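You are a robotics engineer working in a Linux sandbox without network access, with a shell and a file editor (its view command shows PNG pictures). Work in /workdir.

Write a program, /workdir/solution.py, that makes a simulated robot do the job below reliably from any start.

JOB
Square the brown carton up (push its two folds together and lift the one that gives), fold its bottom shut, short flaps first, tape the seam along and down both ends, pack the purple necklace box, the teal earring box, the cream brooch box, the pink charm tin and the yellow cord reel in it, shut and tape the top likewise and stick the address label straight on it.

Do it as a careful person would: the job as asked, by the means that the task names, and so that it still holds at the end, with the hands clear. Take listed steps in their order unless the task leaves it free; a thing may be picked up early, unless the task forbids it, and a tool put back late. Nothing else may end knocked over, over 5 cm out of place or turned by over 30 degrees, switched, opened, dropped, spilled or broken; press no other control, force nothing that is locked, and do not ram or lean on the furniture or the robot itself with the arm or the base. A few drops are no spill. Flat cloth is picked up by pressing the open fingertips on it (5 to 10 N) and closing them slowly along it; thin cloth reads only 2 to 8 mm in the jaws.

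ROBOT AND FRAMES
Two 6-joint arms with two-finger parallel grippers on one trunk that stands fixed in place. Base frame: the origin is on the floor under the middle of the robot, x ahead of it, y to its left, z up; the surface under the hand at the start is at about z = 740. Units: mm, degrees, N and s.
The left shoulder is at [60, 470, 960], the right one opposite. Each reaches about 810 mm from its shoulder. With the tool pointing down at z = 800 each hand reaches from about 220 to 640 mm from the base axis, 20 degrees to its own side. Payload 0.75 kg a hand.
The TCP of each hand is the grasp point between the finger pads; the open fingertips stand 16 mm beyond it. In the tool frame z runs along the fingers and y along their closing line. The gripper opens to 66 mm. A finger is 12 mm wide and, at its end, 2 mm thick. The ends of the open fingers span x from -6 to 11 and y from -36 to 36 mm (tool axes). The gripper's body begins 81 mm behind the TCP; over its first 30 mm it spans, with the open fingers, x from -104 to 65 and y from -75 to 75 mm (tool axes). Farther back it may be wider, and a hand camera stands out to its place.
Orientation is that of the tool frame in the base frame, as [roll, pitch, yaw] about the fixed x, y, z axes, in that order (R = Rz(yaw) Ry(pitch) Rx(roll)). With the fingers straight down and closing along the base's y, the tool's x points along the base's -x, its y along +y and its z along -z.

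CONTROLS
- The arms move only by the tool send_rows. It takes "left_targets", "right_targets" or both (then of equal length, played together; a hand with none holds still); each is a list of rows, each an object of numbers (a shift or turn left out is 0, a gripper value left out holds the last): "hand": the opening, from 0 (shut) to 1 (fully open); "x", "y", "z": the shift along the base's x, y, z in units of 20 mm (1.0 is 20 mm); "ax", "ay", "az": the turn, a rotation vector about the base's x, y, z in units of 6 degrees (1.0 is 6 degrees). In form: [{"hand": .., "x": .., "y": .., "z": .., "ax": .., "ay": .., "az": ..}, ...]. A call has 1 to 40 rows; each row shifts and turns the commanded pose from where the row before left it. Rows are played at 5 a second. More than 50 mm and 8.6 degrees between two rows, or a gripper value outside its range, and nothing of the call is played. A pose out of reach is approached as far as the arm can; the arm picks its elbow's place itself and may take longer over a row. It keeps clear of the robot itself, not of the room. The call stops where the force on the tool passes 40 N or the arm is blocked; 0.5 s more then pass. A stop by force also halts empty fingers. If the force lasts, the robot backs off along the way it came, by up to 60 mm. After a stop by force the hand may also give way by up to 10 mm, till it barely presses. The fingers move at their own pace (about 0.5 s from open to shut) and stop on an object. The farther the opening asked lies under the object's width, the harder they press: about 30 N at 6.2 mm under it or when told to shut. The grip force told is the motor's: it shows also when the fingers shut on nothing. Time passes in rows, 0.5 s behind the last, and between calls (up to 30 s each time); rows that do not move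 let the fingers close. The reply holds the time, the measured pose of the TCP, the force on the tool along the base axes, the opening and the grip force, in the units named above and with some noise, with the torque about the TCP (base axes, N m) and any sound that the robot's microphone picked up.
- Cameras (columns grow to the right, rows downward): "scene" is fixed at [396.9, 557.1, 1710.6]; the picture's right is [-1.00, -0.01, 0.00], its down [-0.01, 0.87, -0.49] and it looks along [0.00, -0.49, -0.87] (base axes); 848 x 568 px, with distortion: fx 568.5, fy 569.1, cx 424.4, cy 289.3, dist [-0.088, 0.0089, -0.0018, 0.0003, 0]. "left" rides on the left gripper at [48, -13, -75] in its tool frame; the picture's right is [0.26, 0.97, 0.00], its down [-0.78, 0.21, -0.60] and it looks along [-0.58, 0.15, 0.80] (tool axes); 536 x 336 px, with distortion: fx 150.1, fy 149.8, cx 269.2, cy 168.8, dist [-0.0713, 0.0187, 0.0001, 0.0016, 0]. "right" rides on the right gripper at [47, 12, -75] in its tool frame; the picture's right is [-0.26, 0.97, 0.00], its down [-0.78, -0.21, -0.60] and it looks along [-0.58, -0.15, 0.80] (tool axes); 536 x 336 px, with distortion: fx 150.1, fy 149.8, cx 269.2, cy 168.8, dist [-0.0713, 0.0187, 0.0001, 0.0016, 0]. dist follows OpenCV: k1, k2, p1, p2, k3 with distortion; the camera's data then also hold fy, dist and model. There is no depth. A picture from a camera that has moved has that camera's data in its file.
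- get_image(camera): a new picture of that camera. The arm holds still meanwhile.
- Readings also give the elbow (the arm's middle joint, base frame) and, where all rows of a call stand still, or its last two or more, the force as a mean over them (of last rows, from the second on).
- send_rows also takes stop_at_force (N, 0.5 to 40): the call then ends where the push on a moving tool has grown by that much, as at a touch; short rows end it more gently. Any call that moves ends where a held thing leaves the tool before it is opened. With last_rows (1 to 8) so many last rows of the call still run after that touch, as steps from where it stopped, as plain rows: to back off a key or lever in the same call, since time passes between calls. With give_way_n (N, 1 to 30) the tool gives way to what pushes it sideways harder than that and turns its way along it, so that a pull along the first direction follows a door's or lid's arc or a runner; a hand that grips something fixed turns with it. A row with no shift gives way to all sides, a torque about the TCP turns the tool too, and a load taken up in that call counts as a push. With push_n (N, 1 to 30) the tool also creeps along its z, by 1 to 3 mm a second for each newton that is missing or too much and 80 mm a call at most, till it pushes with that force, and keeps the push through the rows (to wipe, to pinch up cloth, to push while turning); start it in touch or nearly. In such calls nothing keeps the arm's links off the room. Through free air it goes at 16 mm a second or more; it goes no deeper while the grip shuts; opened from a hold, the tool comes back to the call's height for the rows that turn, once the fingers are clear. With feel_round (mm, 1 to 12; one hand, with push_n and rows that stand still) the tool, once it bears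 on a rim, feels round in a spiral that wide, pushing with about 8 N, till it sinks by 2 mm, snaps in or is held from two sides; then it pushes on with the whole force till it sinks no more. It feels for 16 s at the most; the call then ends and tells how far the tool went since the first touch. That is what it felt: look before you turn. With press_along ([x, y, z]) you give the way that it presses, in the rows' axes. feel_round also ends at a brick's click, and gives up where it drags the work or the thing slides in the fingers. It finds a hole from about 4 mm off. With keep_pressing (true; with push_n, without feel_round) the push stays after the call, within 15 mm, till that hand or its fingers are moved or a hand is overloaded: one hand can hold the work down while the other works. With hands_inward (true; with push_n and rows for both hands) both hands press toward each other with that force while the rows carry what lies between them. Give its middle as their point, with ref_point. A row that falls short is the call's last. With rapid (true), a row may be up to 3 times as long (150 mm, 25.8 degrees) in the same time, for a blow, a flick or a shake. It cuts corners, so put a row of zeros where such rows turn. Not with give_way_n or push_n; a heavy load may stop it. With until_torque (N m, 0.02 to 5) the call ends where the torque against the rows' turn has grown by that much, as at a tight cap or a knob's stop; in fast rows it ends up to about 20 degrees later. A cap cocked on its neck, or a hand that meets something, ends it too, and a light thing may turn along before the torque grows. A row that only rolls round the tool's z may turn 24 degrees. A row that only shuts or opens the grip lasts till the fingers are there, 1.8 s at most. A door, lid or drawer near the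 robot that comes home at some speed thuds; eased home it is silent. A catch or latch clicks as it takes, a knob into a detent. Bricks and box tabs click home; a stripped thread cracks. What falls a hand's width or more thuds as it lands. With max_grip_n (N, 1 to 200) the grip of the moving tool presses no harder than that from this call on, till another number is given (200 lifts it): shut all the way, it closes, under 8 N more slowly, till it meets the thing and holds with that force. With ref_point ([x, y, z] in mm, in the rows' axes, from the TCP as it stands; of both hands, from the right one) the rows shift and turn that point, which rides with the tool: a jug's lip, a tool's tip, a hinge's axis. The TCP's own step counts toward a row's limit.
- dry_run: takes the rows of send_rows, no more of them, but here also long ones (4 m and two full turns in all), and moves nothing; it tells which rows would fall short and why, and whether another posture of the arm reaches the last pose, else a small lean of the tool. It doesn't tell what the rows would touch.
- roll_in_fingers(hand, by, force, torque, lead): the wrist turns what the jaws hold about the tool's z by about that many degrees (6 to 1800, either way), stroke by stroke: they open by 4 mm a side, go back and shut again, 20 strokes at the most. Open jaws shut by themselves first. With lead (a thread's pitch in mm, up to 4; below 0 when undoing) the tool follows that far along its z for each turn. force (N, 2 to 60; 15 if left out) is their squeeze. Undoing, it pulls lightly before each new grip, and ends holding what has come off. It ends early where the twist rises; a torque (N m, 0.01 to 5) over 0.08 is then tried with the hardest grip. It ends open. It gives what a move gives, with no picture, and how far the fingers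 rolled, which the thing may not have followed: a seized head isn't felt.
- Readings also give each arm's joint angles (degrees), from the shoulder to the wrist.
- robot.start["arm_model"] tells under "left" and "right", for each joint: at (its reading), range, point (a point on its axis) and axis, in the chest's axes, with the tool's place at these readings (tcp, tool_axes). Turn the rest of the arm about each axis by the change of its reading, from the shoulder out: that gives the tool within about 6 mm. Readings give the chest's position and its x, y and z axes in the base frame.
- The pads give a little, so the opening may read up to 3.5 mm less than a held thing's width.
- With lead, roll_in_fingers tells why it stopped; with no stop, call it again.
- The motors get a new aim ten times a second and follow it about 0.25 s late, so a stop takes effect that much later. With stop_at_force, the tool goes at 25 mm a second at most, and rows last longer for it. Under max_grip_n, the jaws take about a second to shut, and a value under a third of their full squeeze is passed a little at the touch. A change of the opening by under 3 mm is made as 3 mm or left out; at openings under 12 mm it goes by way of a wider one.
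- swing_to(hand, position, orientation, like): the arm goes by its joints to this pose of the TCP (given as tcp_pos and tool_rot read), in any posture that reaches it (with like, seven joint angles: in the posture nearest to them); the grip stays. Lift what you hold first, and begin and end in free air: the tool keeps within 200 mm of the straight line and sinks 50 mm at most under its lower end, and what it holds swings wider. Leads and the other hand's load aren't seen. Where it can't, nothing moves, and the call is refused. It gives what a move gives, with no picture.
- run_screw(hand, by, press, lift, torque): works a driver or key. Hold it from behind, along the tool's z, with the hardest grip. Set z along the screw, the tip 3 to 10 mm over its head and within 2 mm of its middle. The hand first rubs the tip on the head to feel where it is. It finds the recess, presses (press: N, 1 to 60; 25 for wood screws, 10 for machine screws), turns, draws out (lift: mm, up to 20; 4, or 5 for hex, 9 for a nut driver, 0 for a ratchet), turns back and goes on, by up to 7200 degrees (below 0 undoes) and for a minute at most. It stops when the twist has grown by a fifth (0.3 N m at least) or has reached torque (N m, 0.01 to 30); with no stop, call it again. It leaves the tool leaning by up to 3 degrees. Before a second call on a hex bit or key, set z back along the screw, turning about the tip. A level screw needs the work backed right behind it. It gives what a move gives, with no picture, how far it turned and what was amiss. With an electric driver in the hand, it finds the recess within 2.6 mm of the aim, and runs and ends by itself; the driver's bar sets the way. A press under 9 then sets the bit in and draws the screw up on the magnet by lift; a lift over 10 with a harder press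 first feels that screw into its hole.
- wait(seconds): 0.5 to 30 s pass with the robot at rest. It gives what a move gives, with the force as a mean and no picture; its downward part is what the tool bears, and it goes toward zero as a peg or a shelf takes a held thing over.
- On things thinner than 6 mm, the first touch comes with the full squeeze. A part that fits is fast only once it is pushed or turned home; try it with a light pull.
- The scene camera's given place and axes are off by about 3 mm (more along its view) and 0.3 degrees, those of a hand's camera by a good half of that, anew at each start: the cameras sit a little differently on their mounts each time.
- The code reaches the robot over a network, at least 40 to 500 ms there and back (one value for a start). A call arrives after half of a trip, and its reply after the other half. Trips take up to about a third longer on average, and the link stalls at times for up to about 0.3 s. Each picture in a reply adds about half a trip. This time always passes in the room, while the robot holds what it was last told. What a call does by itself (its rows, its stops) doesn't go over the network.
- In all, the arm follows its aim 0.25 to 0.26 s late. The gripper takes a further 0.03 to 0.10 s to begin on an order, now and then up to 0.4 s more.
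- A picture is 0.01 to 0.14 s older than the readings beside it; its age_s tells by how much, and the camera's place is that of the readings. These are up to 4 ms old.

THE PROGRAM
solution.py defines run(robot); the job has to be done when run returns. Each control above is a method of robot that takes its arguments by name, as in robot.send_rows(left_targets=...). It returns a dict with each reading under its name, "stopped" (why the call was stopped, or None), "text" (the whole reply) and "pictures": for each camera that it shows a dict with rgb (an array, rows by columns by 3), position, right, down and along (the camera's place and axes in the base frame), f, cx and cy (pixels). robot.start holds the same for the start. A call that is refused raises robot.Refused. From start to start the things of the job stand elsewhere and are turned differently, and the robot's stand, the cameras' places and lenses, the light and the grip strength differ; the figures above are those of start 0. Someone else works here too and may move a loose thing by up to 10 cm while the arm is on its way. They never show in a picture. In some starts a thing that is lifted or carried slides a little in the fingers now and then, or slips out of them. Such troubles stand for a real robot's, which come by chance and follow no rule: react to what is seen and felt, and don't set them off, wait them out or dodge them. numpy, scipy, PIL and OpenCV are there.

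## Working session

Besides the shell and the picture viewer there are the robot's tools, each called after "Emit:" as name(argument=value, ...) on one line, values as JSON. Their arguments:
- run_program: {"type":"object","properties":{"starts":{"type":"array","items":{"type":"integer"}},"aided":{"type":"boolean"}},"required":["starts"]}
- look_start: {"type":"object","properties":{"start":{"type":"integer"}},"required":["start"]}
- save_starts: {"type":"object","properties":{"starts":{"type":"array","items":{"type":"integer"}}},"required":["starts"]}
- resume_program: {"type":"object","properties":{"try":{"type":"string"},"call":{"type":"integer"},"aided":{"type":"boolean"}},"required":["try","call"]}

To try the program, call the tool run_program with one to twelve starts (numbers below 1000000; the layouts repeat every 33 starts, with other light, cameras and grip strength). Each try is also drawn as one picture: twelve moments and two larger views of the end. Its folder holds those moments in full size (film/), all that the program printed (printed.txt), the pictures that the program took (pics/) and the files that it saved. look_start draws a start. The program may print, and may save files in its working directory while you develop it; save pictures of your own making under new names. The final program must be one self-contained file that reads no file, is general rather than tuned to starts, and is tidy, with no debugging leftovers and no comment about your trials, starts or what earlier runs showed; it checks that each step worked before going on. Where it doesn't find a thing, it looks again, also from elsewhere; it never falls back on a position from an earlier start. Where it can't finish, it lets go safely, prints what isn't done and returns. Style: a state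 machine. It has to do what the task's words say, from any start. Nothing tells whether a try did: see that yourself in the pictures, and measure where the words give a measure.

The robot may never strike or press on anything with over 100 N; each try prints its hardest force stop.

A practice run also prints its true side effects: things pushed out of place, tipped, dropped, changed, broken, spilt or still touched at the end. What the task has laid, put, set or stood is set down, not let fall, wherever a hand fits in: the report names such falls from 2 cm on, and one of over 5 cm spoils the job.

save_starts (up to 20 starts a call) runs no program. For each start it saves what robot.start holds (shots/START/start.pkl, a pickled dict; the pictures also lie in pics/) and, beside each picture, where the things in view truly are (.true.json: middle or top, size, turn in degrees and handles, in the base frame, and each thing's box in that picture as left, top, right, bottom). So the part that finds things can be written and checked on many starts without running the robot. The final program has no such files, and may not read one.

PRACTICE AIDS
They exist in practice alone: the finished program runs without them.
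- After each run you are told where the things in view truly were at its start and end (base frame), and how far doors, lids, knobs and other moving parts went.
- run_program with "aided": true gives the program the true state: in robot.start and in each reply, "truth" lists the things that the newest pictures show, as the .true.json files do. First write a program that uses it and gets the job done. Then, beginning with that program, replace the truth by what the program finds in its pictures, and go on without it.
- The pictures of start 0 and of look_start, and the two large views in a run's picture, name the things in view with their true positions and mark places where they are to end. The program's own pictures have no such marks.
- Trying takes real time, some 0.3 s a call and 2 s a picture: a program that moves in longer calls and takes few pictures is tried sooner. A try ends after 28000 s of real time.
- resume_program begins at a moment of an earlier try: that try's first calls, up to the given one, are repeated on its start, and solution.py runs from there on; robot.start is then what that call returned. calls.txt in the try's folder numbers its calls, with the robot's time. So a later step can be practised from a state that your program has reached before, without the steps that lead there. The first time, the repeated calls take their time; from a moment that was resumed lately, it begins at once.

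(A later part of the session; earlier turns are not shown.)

View /workdir/v/m.png

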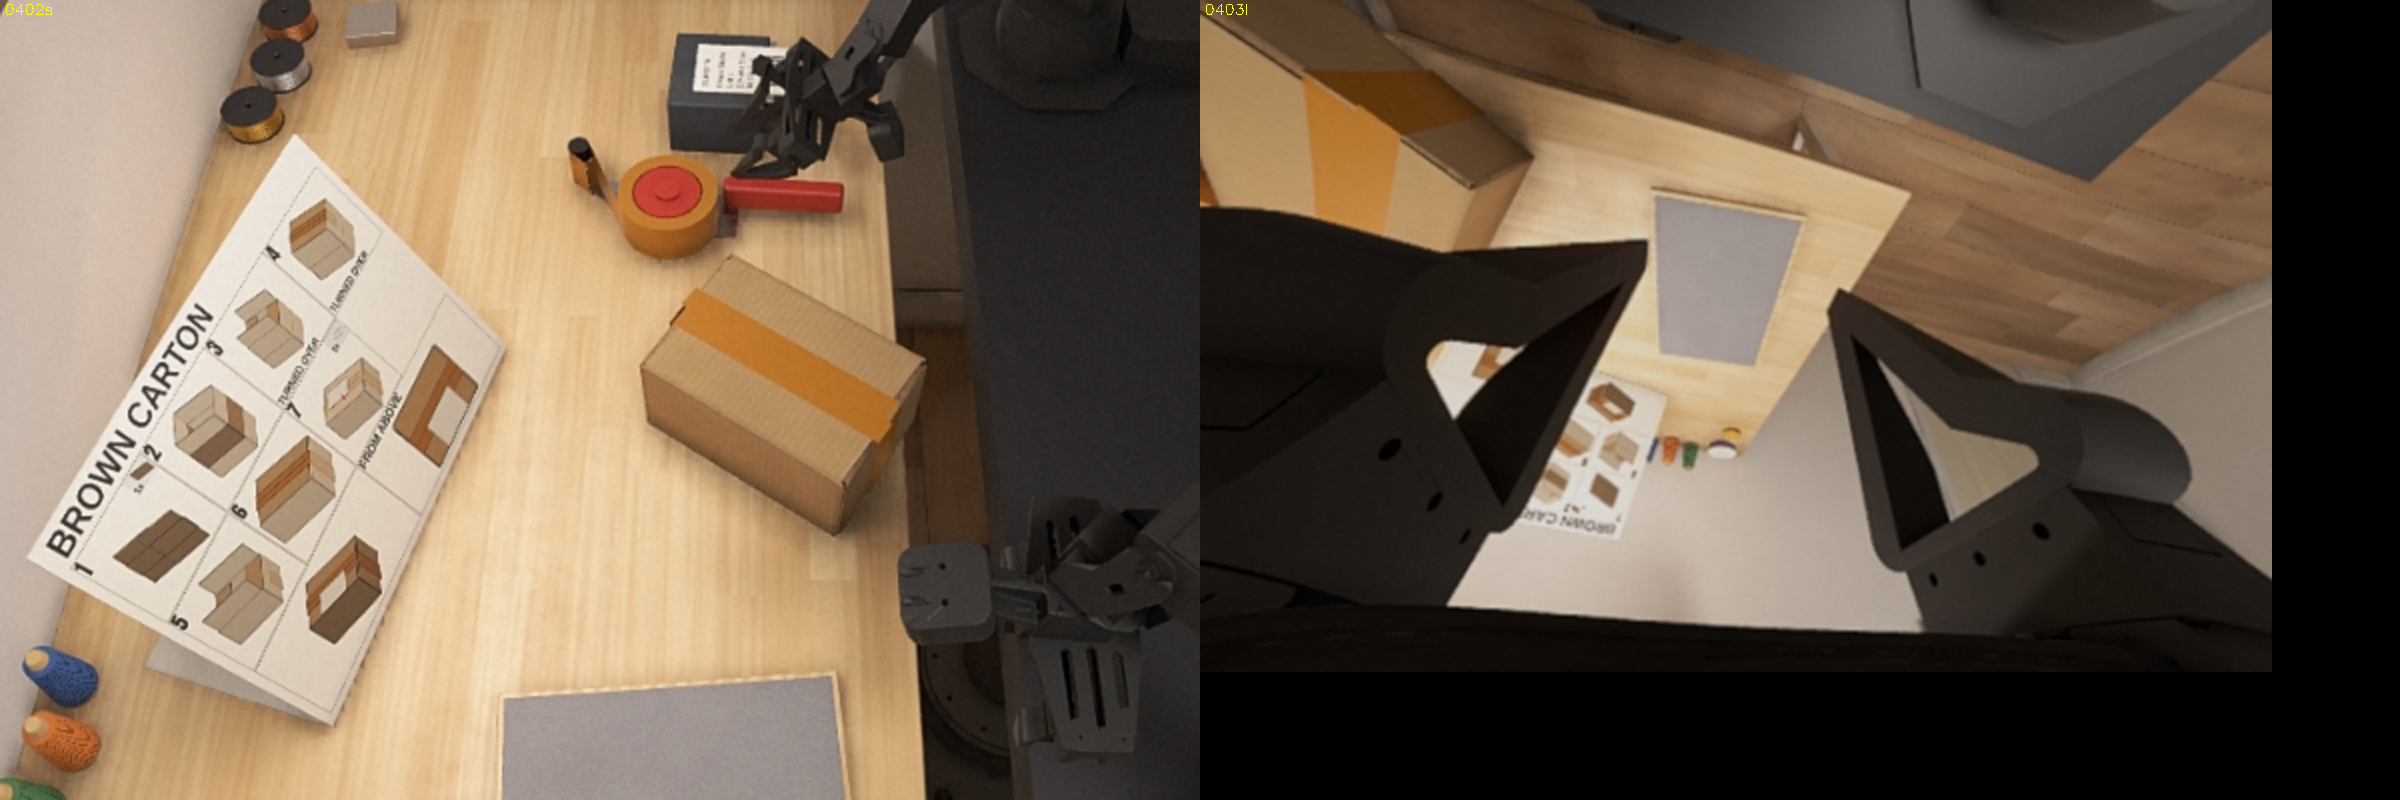

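```bash
cd /workdir; wc -l src/*.py
```

```text
  231 src/arms.py
  133 src/bodies.py
   34 src/camtools.py
  135 src/dev.py
  104 src/dev0.py
  172 src/geom.py
  542 src/job.py
   52 src/mock.py
  188 src/room.py
   62 src/vision0.py
  130 src/ways.py
 1783 total
```

```bash
cd /workdir; cat src/job.py
```

```text
from ways import *

# ---------------------------------------------------------------- the job

PARK = {side: pose((230, 330 * SIDE[side], 1030), aim(leaning(-X, 10), x=-X)) for side in SIDE}
WORK, SEAM = vec(368, -40), -33.0
PACKING = vec(360, 20)
FLOOR = TABLE + 8
SLOTS = dict(zip(GOODS, ((28, 0, 0), (-29, 32, 0), (-29, -32, 0), (0, 28, 32), (0, -28, 30))))       # along, across, up
OPENING = ((15, 14, 23), (25, 9, 23), (35, 5, 24), (45, 2, 26), (60, 0, 30), (80, 0, 35), (100, 0, 40))   # corner, squeeze, lean
LANDING = ((112, None, 42, 42), (124, None, 45, 45), (136, None, 48, 48), (124, 36, 48, 48), (114, 28, 45, 46),
           (106, 20, 41, 44), (100, 12, 37, 42), (96, 6, 35, 42), (92, 2.5, 35, 42))                   # corner, roll, leans
GUN_GRIP = place((-4, 0, 16), (-38, -17, -26), aim(leaning(-X, 40), x=X))
RIM = LENGTH / 2 + CARD + ROLLER_RADIUS          # from the carton's middle to the roller's on an end wall
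FAR_SLANT, NEAR_SLANT = 205.0, 124.0
TAPE_TRIES = ((0, 0), (0, 4), (14, 2), (-14, 2))         # how far off the seam, and how much harder


class Job:
    """The state machine: each state does one step, checks it and names the next."""

    def __init__(self, hands, eyes):
        self.hands, self.eyes, self.room, self.arm = hands, eyes, hands.room, hands.arm
        self.things = self.room.things
        self.state = "survey"
        self.homes = {}

    @property
    def carton(self):
        return self.things["carton"]

    def expect(self, T=None, corner=None, **flaps):
        """Notes what has become of the carton."""
        self.things["carton"] = carton = self.carton.copy(T, corner)
        carton.flaps.update({(upper(carton), wall): angle for wall, angle in flaps.items()})

    def goals(self, *sides):
        return {side: self.arm[side].goal for side in sides or SIDE}

    def rate(self, ways, but=(), opening=None):
        return self.room.rate(ways, but, opening)

    def survey(self):
        self.hands.travel(**PARK)
        self.eyes.survey()
        self.homes = {name: thing.T for name, thing in self.things.items()}
        return "make_room"

    # ------------------------------------------------------------ squaring up

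    def room_at_folds(self, carton):
        """How much room the hands have to get under the folds of the flat carton."""
        low = {side: TABLE + 2 for side in SIDE}
        ways = together([lifted(hooks(carton, (23, 23), 24, low), 60), hooks(carton, (23, 23), 24, low)])
        return self.rate(ways, ("table", "carton"), OPEN)

    def make_room(self):
        """Slides the flat carton to where both folds can be got at."""
        carton = self.carton
        if self.room_at_folds(carton) >= 5:
            return "square"
        middle, yaw = carton.T[:3, 3], heading(carton.T[:3, 0])
        places = [shifted(turn_about(middle, Z, turn - yaw) @ carton.T, vec(x, y, middle[2]) - middle)
                  for x in range(380, 520, 20) for y in range(-110, 50, 10) for turn in range(60, 121, 10)]
        places.sort(key=lambda T: np.dot(gap(carton.T, T), (1, 3)))

        def rate(T):
            moved = carton.copy(T)
            space = self.room.space(moved.boxes(), ("carton",))
            return space - 100 if space < 8 else self.room_at_folds(moved)

        goal, _ = best(places, rate, 9)
        self.slide(goal, middle * [1, 1, 0] + Z * (TABLE + 10), level(carton.T[:3, 0]) * 110, 40)
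        return "square"

    def slide(self, goal, middle, apart, above):
        """Both hands press on the carton, to either side of its middle, and slide it over the table."""
        hands = self.hands
        moves = [blend(self.carton.T, goal, s) @ inv(self.carton.T) for s in np.linspace(0, 1, 6)]

        def ways(choice):
            out = {}
            for side, (lean, roll) in zip(SIDE, choice):
                way = apart * SIDE[side]
                T = fingertips(middle + way, aim(leaning(way, lean), x=-way) @ rot(Z, roll))
                out[side] = [shifted(T, Z * above)] + [M @ T for M in moves]
            return out

        stances = [(lean, roll) for lean in (7, 15, 23) for roll in (0, 90, -90)]
        left, right = ([stance for stance in stances if self.rate({side: ways((stance, stance))[side]}, ("carton", "table"), 20) > 6] or stances[-3:]
                       for side in SIDE)
        choice, room = best([(a, b) for a in left for b in right], lambda choice: self.rate(ways(choice), ("carton", "table"), 20), 8)
        self.note(choice, room)
        poses = ways(choice)
        hands.travel(**ends(poses, 0), jaws={side: 20 for side in SIDE})
        hands.move(**ends(poses, 1), step=8, rest=0)
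        hands.move(push={side: -Z * 14 for side in SIDE}, least=3)
        hands.move(**{side: way[2:] for side, way in poses.items()}, step=8, turn=3)
        hands.move(**lifted(self.goals(), above), push={side: 0 * Z for side in SIDE}, step=12)
        self.expect(goal)
        self.eyes.carton()

    def square(self):
        """Pushes the two folds together, lifts them as they give, bends the tube past square and lays it down."""
        hands, flat = self.hands, self.carton
        along = level(flat.T[:3, 0])
        inward = {side: -along * SIDE[side] for side in SIDE}

        def edges():
            return {side: apply(self.arm[side].at, EDGE) for side in SIDE}

        def squeeze(force):
            return {side: inward[side] * force for side in SIDE}

        start = hooks(flat, (23, 23), 24, {side: TABLE for side in SIDE})
        hands.travel(**lifted(start, 50), jaws={side: OPEN for side in SIDE})
        hands.free(**lifted(start, 18), step=12)
        hands.touch(**lifted(start, 8), way=-Z, most=20)
        table = {side: p[2] for side, p in edges().items()}
        heights = {"left": table["left"] + 1.5, "right": table["right"] + 4.5}
        hands.move(**hooks(flat, (23, 23), 24, heights), step=4)
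        for _ in range(4):
            hands.move(**{side: shifted(self.arm[side].goal, Z * 0.6 * (heights[side] - p[2]) + inward[side] * 3)
                          for side, p in edges().items()}, step=3, rest=2)
        hands.move(push=squeeze(12), least=4)
        toward = -level(flat.T[:3, 2])
        for force in (16, 20, 24):
            hands.move(left=shifted(self.arm["left"].goal, toward * 3), right=shifted(self.arm["right"].goal, toward * 3 + Z * 5),
                       push=squeeze(force), least=4)
        self.note("pinched", table, edges())
        floor = np.mean(list(table.values())) - 1.5
        middle = sum(edges().values()) / 2

        def raised(corner, lift=0.0):
            tube = lying(Z * (floor + lift), along, corner, even_roll(corner))
            return tube.copy(shifted(tube.T, (middle - tube.T[:3, 3]) * [1, 1, 0]))

        for corner, force, lean in OPENING:
            hands.move(**hooks(raised(corner), (lean, lean), -5), push=squeeze(force), step=6, turn=3, rest=0)
            self.note(corner, edges())

        def landing(crease):
            tubes = [lying(vec(*crease, floor + 4 * (corner > 120)), Y, corner, roll or even_roll(corner)) for corner, roll, *_ in LANDING]
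            return tubes, [hooks(tube, step[2:], -5) for tube, step in zip(tubes, LANDING)]

        def rate(crease):
            tubes, poses = landing(crease)
            away = {side: shifted(T, Y * SIDE[side] * 20) for side, T in poses[-1].items()}
            return min(self.room.space(tubes[-1].boxes(), ("carton",)) - 10, self.rate(together(poses[2::3] + [away]), ("table", "carton"), OPEN))

        crease, _ = best([(x, y) for y in range(-140, -250, -15) for x in (470, 490, 450)], rate, 10)
        tubes, poses = landing(crease)
        here, there = raised(100, 8), lying(vec(*crease, floor + 8), Y, 100, even_roll(100))
        carry = [hooks(here.copy(blend(here.T, there.T, s)), (40, 40), -5) for s in np.linspace(0, 1, 6)]
        hands.move(**together(carry + poses[:3]), step=6, turn=3, rest=15)
        hands.move(**together(poses[3:]), step=6, turn=3)
        hands.move(left=shifted(self.arm["left"].goal, Y * 20), step=4)
        hands.move(left=shifted(self.arm["left"].goal, Z * 80), right=shifted(self.arm["right"].goal, -Y * 45), step=6)
        self.things["carton"] = lying(vec(*crease, TABLE + CARD), Y, 82, 0)
        self.eyes.carton()
        return "stand_up"

    def upend(self, end, among, goals, staggers):
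        """Takes the lying carton by two flaps at the end that faces the robot, and stands it with that end up."""
        hands, carton = self.hands, self.carton
        walls = {side: carton.facing(Y * SIDE[side], among) for side in SIDE}
        up = max((sign * axis for axis in np.eye(3)[:2] for sign in (1, -1)), key=lambda axis: carton.T[2, :3] @ axis)

        def grips(carton, pitch, stagger, depth=18):
            way = carton.T[:3, :3] @ up
            flaps = {side: carton.flap(end, wall, 0) for side, wall in walls.items()}
            return {side: pose(apply(F, Z * (FLAP - depth)) + way * stagger * SIDE[side], aim(-F[:3, 2] * cosd(pitch) - way * sind(pitch), x=-way))
                    for side, F in flaps.items()}

        def plan(goal, pitch, stagger):
            path = tumble(carton.copy(corner=90), goal)
            grip, R = grips(carton, pitch, stagger), aim(-Z, x=-goal[:3, :3] @ up)
            leave = [{side: pose(T[:3, 3], R) for side, T in grips(path[-1], 0, stagger, depth).items()} for depth in (10, -30)]
            return [{side: backed(T, 45) for side, T in grip.items()}, grip], [grips(step, pitch, stagger) for step in path], leave

        def rate(choice):
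            space = self.room.space(carton.copy(choice[0]).boxes(), ("carton",))
            return space - 100 if space < 10 else self.rate(together(sum(plan(*choice), [])), ("carton",), 40)

        choice, room = best([(goal, pitch, stagger) for goal in goals for pitch in (30, 36, 22) for stagger in staggers], rate, 10)
        self.note(choice[0][:3, 3], choice[1:], room)
        (near, grip), way, leave = plan(*choice)
        hands.travel(**near, jaws={side: 40 for side in SIDE})
        hands.free(**grip, step=10)
        hands.grip(left=0, right=0)
        hands.move(**together(way[:-1]), step=12, turn=4, rest=0)
        hands.move(**way[-1], step=4)
        hands.grip(left=30, right=30)
        self.expect(choice[0], 90)
        hands.move(**together(leave), step=10, turn=5)
        self.eyes.carton()

    def stand_up(self):
        self.upend(BOTTOM, SHORT, [standing((350, -15), 90, BOTTOM)], [0])
        return "fold_short"

    # ------------------------------------------------------------ folding

    def fold(self, choices, most, force, hold):
        """Each hand pushes one of two facing flaps in: level till both lean, so that neither shoves the carton, then down."""
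        hands, carton = self.hands, self.carton
        end = upper(carton)

        def at(choice, angle, out=0.0, up=0.0):
            poses = {}
            for side, (wall, leans, aside, x) in choice.items():
                outward = carton.wall(wall)[:3, 1]
                R = aim(rot(outward, aside) @ leaning(outward, np.interp(angle, *leans)), x=x)
                radius = np.interp(angle, (0, 25, 45, 90, 165), (44, 46, 57, 48, 40))
                T = on_flap(carton, wall, angle, radius, R) if angle >= 0 else shifted(on_flap(carton, wall, angle, FLAP, R), -Z * (FLAP - radius))
                poses[side] = shifted(T, outward * out + Z * up)
            return poses

        def sweep(choice, start, stop):
            return together([at(choice, angle) for angle in np.linspace(start, stop, 2 + round(abs(stop - start)) // 12)])

        first = min(0, *(carton.flaps[end, wall] for wall, *_ in choices[0].values()))
        choice, room = best(choices, lambda choice: self.rate(together([at(choice, first, 28, 55), at(choice, first, 20)] + [
            at(choice, angle) for angle in np.linspace(first, most, 6)]), ("carton",) + GOODS, 0), 8)
        self.note([c[2] for c in choice.values()], room)
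        walls = {side: wall for side, (wall, *_) in choice.items()}
        inward = {side: -carton.wall(wall)[:3, 1] for side, wall in walls.items()}
        hands.travel(**at(choice, first, 28, 55), jaws={side: 0 for side in SIDE})
        hands.free(**at(choice, first, 20), step=12)
        hands.move(**at(choice, first), step=8, rest=0)
        hands.move(**sweep(choice, first, 45), step=6, push={side: way * force for side, way in inward.items()})
        strayed = sum(arm.at[:3, 3] - arm.goal[:3, 3] for arm in self.arm.values()) @ inward["left"] / 2
        self.note("strayed", strayed, {s: a.at[:3, 3] - a.goal[:3, 3] for s, a in self.arm.items()}); self.eyes.carton(keep=False)
        carton = carton.copy(shifted(carton.T, inward["left"] * strayed))
        hands.move(**sweep(choice, 45, most), step=8, push={side: -carton.flap(end, wall, most)[:3, 1] * force for side, wall in walls.items()}, rest=hold)
        self.eyes.carton(keep=False)
        hands.move(**sweep(choice, most, most * 0.3), step=12, push={side: 0 * Z for side in SIDE}, rest=0)
        hands.move(**{side: shifted(T, Z * 50 - inward[side] * 35) for side, T in self.goals().items()})

    def fold_short(self):
        """Bends both short flaps far in, so that they come to rest shut."""
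        carton = self.carton
        walls = {side: carton.facing(vec(-0.5, 1, 0) * SIDE[side], SHORT) for side in SIDE}
        crease = np.cross(Z, carton.wall(walls["left"])[:3, 1])
        crease *= np.sign(crease @ -X)
        leans = (90, 140, 175), (15, 0, -6)
        self.fold([{"left": (walls["left"], leans, left, crease * a), "right": (walls["right"], leans, right, crease * b)}
                   for left, right in ((0, 0), (0, 15), (0, -15), (0, 25), (0, -25)) for a in (1, -1) for b in (1, -1)], 165, 3, 30)
        self.expect(**{wall: 90.0 for wall in SHORT})
        self.eyes.carton()
        return "turn" if upper(carton) == BOTTOM else "fold_long"

    def turn(self):
        """Turns the standing carton by its near long flap till the seam points away from the robot."""
        hands, carton = self.hands, self.carton
        wall = carton.facing(-X, LONG)
        F = carton.flap(BOTTOM, wall)
        goal = turn_about(carton.T[:3, 3], Z, wrap(SEAM - 90 - heading(carton.wall(wall)[:3, 1]))) @ carton.T
        goal[:2, 3] = WORK

        def way(lean):
            grip = pose(apply(F, Z * (FLAP - 15)), aim(leaning(np.cross(Z, F[:3, 1]), lean), x=-np.cross(Z, F[:3, 1])))
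            poses = [blend(shifted(carton.T, Z), shifted(goal, Z), s) @ inv(carton.T) @ grip for s in np.linspace(0, 1, 10)]
            return [shifted(grip, Z * 50), grip] + poses + [shifted(poses[-1], Z * 45)]

        lean, _ = best((0, -10, -20, 10), lambda lean: self.rate({"right": way(lean)}, ("carton",), 40), 10)
        poses = way(lean)
        hands.travel(left=PARK["left"], right=poses[0], jaws={"right": 40})
        hands.free(right=poses[1], step=10)
        hands.grip(right=0)
        hands.move(right=poses[2:-1], step=10, turn=4)
        hands.grip(right=40)
        hands.move(right=poses[-1])
        self.expect(goal)
        self.eyes.carton()
        return "fold_long"

    def fold_long(self):
        """Folds both long flaps down on the short ones; they spring half open again."""
        carton = self.carton
        walls = {side: carton.facing(Y * SIDE[side], LONG) for side in SIDE}
        toward = -seam_frame(carton)[:3, 0]
        leans = (0, 90), (20, 35)
        self.fold([{"left": (walls["left"], leans, 0, toward), "right": (walls["right"], leans, aside, toward)} for aside in (0, 12, -12)],
                  96, 4.5 if upper(carton) == BOTTOM else 6, 15)
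        self.expect(**{wall: 45.0 for wall in LONG})
        self.eyes.carton()
        return "line_up"

    def line_up(self):
        """Slides the shut carton to where the gun can reach both its ends."""
        carton, seam = self.carton, seam_frame(self.carton)
        goal = pose((*WORK, seam[2, 3]), rot(Z, SEAM))
        off, askew = gap(seam, goal)
        if off < 15 and askew < 3:
            return "fetch_gun"
        self.slide(goal @ inv(seam) @ carton.T, seam[:3, 3], seam[:3, 1] * 52, 60)
        return "line_up"

    # ------------------------------------------------------------ taping

    def fetch_gun(self):
        hands, arm = self.hands, self.arm["right"]
        gun = self.eyes.thing("gun")
        grip = gun.T @ GUN_GRIP
        hands.travel(right=shifted(grip, Z * 70), jaws={"right": OPEN})
        hands.free(right=shifted(grip, Z * 12), step=12, within=4)
        hands.touch(-Z, 21, right=shifted(grip, Z * 6))
        hands.move(right=shifted(arm.at, Z * 1.5), step=4)
        hands.grip(right=0)
        arm.load, arm.hold = gun, inv(arm.at) @ gun.T
        hands.move(right=shifted(arm.goal, Z * 40), step=8, rest=0)
        arm.weight = 4.0
        hands.move(right=shifted(arm.goal, Z * 120), step=12)
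        self.eyes.held("right")
        return "hold_flaps"

    def press(self, T, above):
        """The left hand comes down on the carton and stays there, pressing."""
        self.hands.travel(left=shifted(T, Z * above), jaws={"left": OPEN})
        self.hands.move(left=T, step=8, rest=0)
        self.hands.move(push={"left": -Z * 20}, least=3)

    def let_up(self):
        self.hands.move(left=shifted(self.arm["left"].goal, Z * 25), push={"left": 0 * Z}, step=10)

    def hold_flaps(self):
        self.press(seam_frame(self.carton) @ fingertips((-60, 0, 0), aim(leaning(-X, 25), x=X)), 85)
        self.expect(**{wall: 90.0 for wall in LONG})
        self.eyes.carton()
        self.aside = 0.0
        return "tape_far_end"

    def roll(self, *way, along=0.0, down=0.0, step=4, **options):
        """Takes the gun's roller through places by the seam, pressing so; tells how often tape was heard to come off."""
        hands, seam = self.hands, seam_frame(self.carton) @ pose(Y * self.aside)
        before = hands.heard["rip"]
        hands.move(right=[gun_pose(seam, *place) @ inv(self.arm["right"].hold) for place in way] or None,
                   push={"right": seam[:3, 0] * along - Z * down}, step=step, turn=3, **options)
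        self.note("roll", way[-1:], along, down, "rips", hands.heard["rip"] - before, "T", self.arm["right"].torque @ seam[:3, 1])
        return hands.heard["rip"] - before

    def tape_far_end(self):
        """Sticks the tape's end on the far wall and brings it up over the edge."""
        self.hands.travel(right=gun_pose(seam_frame(self.carton), RIM + 30, 40, 190) @ inv(self.arm["right"].hold), step=25)
        self.eyes.held("right")
        for self.aside, more in TAPE_TRIES:
            force = 17 + more
            self.roll((RIM + 25, 0, FAR_SLANT), (RIM + 25, -38, FAR_SLANT), step=12, rest=0)
            heard = self.roll((RIM, -38, FAR_SLANT), along=-force, least=6)
            self.eyes.held("right", ("scene",), keep=False)
            if heard + self.roll((RIM, -10, FAR_SLANT), along=-force, step=3):
                break
        else:
            raise Trouble("the tape does not stick to the far wall")
        self.roll((RIM, 2, FAR_SLANT), along=-force)
        self.eyes.held("right", ("scene",), keep=False)
        self.roll((RIM - 10, 10, FAR_SLANT), least=4)
        self.eyes.held("right")
        self.roll((RIM + 2, 10, 192), (RIM - 6, 19, 188), (LENGTH / 2, 20, 183), (LENGTH / 2 - 6, 16, 175), rest=0)
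        return "tape_seam"

    def lay(self, start, end):
        """Rolls along a stretch of the seam, again if need be, till the tape is heard to stick all the way."""
        slant = lambda along: np.interp(along, (-100, 100), (150, 172))
        wanted, heard, middle = round((start - end) / 20) - 1, 0, self.aside
        for aside in (0, 12, -12):
            self.aside = middle + aside
            self.roll((start, 16, slant(start)), step=12, rest=0)
            heard += self.roll((start, ROLLER_RADIUS, slant(start)), down=10, least=2)
            heard += self.roll((end, ROLLER_RADIUS, slant(end)), down=10, step=3.4)
            if heard >= wanted:
                return
            self.roll((end, 20, slant(end)))
        raise Trouble("the tape does not stick along the seam")

    def tape_seam(self):
        """Tapes the far half of the seam, moves the holding hand aside and tapes the near half."""
        self.lay(LENGTH / 2 - 6, 22)
        self.let_up()
        self.press(seam_frame(self.carton) @ fingertips((0, 56, 0), aim(leaning(Y, 35), x=-Y)), 25)
        self.eyes.held("right")
        self.lay(22, 10 - LENGTH / 2)
        return "tape_near_end"

    def tape_near_end(self):
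        """Rolls the tape down the near wall and draws the gun away till the tape parts."""
        self.roll((10 - LENGTH / 2, 15, 138), least=2)
        self.eyes.held("right")
        self.roll((6 - RIM, 16, 132), (-RIM - 4, 8, NEAR_SLANT), rest=0)
        middle = self.aside
        for aside, more in TAPE_TRIES:
            self.aside, force = middle + aside, 13 + more
            self.roll((-RIM - 5, -6, NEAR_SLANT), rest=0)
            heard = self.roll((-RIM, -6, NEAR_SLANT), along=force, least=5)
            self.eyes.held("right", ("scene",), keep=False)
            if heard + self.roll((-RIM, -46, NEAR_SLANT), along=force, step=3):
                break
            self.roll((-RIM - 8, -46, NEAR_SLANT))
        else:
            raise Trouble("the tape does not stick to the near wall")
        self.eyes.held("right", ("scene",), keep=False)
        self.roll((-RIM - 25, -25, 132), step=6, rest=0)
        self.roll((-RIM - 30, 20, 142), (-RIM - 10, 60, 155), step=12)
        self.let_up()
        return "return_gun"

    def return_gun(self):
        hands, arm = self.hands, self.arm["right"]
        home = self.homes["gun"]
        hands.travel(left=PARK["left"], right=shifted(home @ GUN_GRIP, Z * 80), step=25)
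        self.eyes.held("right")
        down = home @ GUN_GRIP
        hands.free(right=shifted(down, Z * 30), step=12, within=4)
        arm.weight = 2.0
        hands.touch(-Z, 24, right=shifted(down, Z * 9))
        hands.move(right=shifted(arm.at, Z * 1.5), step=4)
        arm.load.T, arm.load, arm.weight = home, None, 0.0
        hands.grip(right=OPEN)
        hands.move(right=shifted(arm.goal, Z * 80))
        self.eyes.thing("gun")
        return "flip" if upper(self.carton) == BOTTOM else "fetch_label"

    # ------------------------------------------------------------ packing

    def flip(self):
        """Clasps the carton between both hands, turns it straight and lays it on its far end, with its open top toward the robot."""
        hands = self.hands
        carton = self.eyes.carton()
        askew = heading(seam_frame(carton)[:3, 0])
        turning = [carton.copy(turn_about(carton.T[:3, 3], Z, -askew * s) @ carton.T) for s in np.linspace(0, 1, 5)]
        grips = [clasp(step, tilt) for step, tilt in zip(turning, (30, 24, 16, 8, 4))]

        def path(place):
            return tumble(turning[-1], pose((*place, 0), rot(Y, 90) @ turning[-1].T[:3, :3]))

        def rate(place):
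            poses = carried(grips[-1], turning[-1], path(place))
            return min(self.room.space(path(place)[-1].boxes(), ("carton",)), self.rate(together(poses + [withdrawn(poses[-1], 20)]), ("carton",), 40))

        place, room = best([(x, y) for y in (0, -20, -40, 20) for x in (465, 445)], rate, 8)
        self.note(place, room, self.rate(together([withdrawn(grips[0], 25)] + grips), ("carton",), 40))
        poses = carried(grips[-1], turning[-1], path(place))
        hands.travel(**withdrawn(grips[0], 28), jaws={side: 40 for side in SIDE})
        hands.free(**withdrawn(grips[0], 9), step=10)
        hands.move(**grips[0], step=4, rest=0)
        hands.move(push=squeezing(grips[0], 7), least=3, rest=0)
        hands.move(**together(grips[1:]), push=squeezing(grips[-1], 13), step=10, turn=4)
        hands.move(**together(poses[:-1]), step=10, turn=4, rest=0)
        hands.move(**poses[-1], step=4)
        self.expect(path(place)[-1].T)
        hands.move(**withdrawn(poses[-1], 20), push=squeezing(poses[-1], 0), step=4)
        self.eyes.carton()
        return "stand_upright"

    def stand_upright(self):
        turn = 180 * (self.carton.T[2, 0] < 0)
        self.upend(TOP, LONG, [standing(PACKING - (0, y), SEAM + turn, TOP) for y in range(0, 90, 15)], [55, -55])
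        return "spread"

    def spread(self):
        """Bends both long flaps far outward, so that they stay open wide enough for the hand."""
        hands, carton = self.hands, self.carton
        walls = {side: carton.facing(Y * SIDE[side], LONG) for side in SIDE}
        outward = {side: carton.wall(wall)[:3, 1] for side, wall in walls.items()}

        def at(out, up, lean=25):
            return {side: fingertips(apply(carton.flap(TOP, wall, 0), (0, out, up)), aim(leaning(outward[side], lean), x=-seam_frame(carton)[:3, 0]))
                    for side, wall in walls.items()}

        def arc(start, end):
            return [at(55 * sind(a) - 3 * cosd(a), 55 * cosd(a) + 3 * sind(a), np.interp(a, (45, 100), (22, 10))) for a in np.linspace(start, end, 6)]

        hands.travel(**at(-26, 110), jaws={side: 0 for side in SIDE})
        hands.free(**at(-26, 60), step=12)
        hands.move(**together([at(0, 54), at(37, 41)]), step=6, push={side: way * 4 for side, way in outward.items()}, rest=0)
        self.hands.show('45'); self.eyes.carton(keep=False)
        hands.move(**together(arc(45, 118)), step=8, push={side: -Z * 4 for side in SIDE}, rest=35)
        self.hands.show('118'); self.eyes.carton(keep=False)
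        hands.move(**together(arc(118, 55)), step=12, push={side: 0 * Z for side in SIDE}, rest=0)
        hands.move(**lifted(self.goals(), 70))
        self.expect(**{wall: -66.0 for wall in LONG})
        hands.travel(right=PARK["right"])
        self.eyes.carton()
        self.packed = []
        return "pack"

    def support(self, thing):
        return thing.T[2, 3] - thing.parts[0].half[2]

    def pick(self, thing, grip):
        """The left hand takes one of the goods and lifts it."""
        hands, arm = self.hands, self.arm["left"]
        hands.travel(left=shifted(grip, Z * 55), jaws={"left": OPEN})
        hands.free(left=shifted(grip, Z * 22), step=12)
        hands.move(left=grip, step=6)
        hands.grip(left=0, max_grip_n=14, rest=6)
        arm.opening = arm.jaws
        arm.load, arm.hold = thing, inv(arm.at) @ thing.T
        hands.move(left=shifted(grip, Z * 55), step=12)
        self.hands.show('picked', 'l')

    def put(self, way, opening):
        """The left hand takes what it holds down along some poses, lets go and comes back."""
        hands, arm = self.hands, self.arm["left"]
        hands.travel(left=way[0], step=35)
        hands.free(left=way[1], step=12)
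        hands.move(left=way[2:], step=7)
        self.hands.show('down', 'l')
        arm.load.T, arm.load = arm.at @ arm.hold, None
        hands.grip(left=opening, max_grip_n=200)
        hands.move(left=way[::-1], step=12)

    def pack(self):
        """Sets the next of the goods down in the carton, clear of where the short flaps will swing."""
        name = GOODS[len(self.packed)]
        thing = self.eyes.thing(name)
        half, seam = thing.parts[0].half, seam_frame(self.carton)
        along, across, up = SLOTS[name]
        tip = FLOOR + up + 2 * half[2] - 8 - seam[2, 3]

        def grip(yaw, tilt):
            return thing.T @ fingertips(Z * (half[2] - 10), rot(Z, yaw) @ aim(-Z, x=X) @ rot(Y, tilt))

        def way(tilt, sign):
            R = aim(-Z, x=Y * sign) @ rot(Y, tilt)
            return [seam @ fingertips((along * share, across, max(tip, z)), R) for share, z in ((0.4, 55), (0.4, 15), (0.4, -15), (1, -40), (1, -99))]

        def rate(choice):
            yaw, tilt, sign = choice
            return min(self.rate({"left": [shifted(grip(yaw, tilt), Z * 55), grip(yaw, tilt)]}, (name, "board"), OPEN),
                       self.rate({"left": way(tilt, sign)}, GOODS + ("bottom flap", "table"), 2 * half[1] + 8) + 3)

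        yaws = range(0, 360, 30) if thing.parts[0].drum else (0, 180)
        (yaw, tilt, sign), room = best([(yaw, tilt, sign) for tilt in (0, 10, -10) for sign in (1, -1) for yaw in yaws], rate, 8)
        self.note(name, yaw, tilt, sign, room)
        self.pick(thing, grip(yaw, tilt))
        self.put(way(tilt, sign), 2 * half[1] + 8)
        self.packed.append(name)
        self.eyes.thing(name); self.note(name, (inv(seam) @ thing.T)[:3, 3], heading((inv(seam) @ thing.T)[:3, 0]))
        self.eyes.carton()
        return "pack" if len(self.packed) < len(GOODS) else "fold_short"
```

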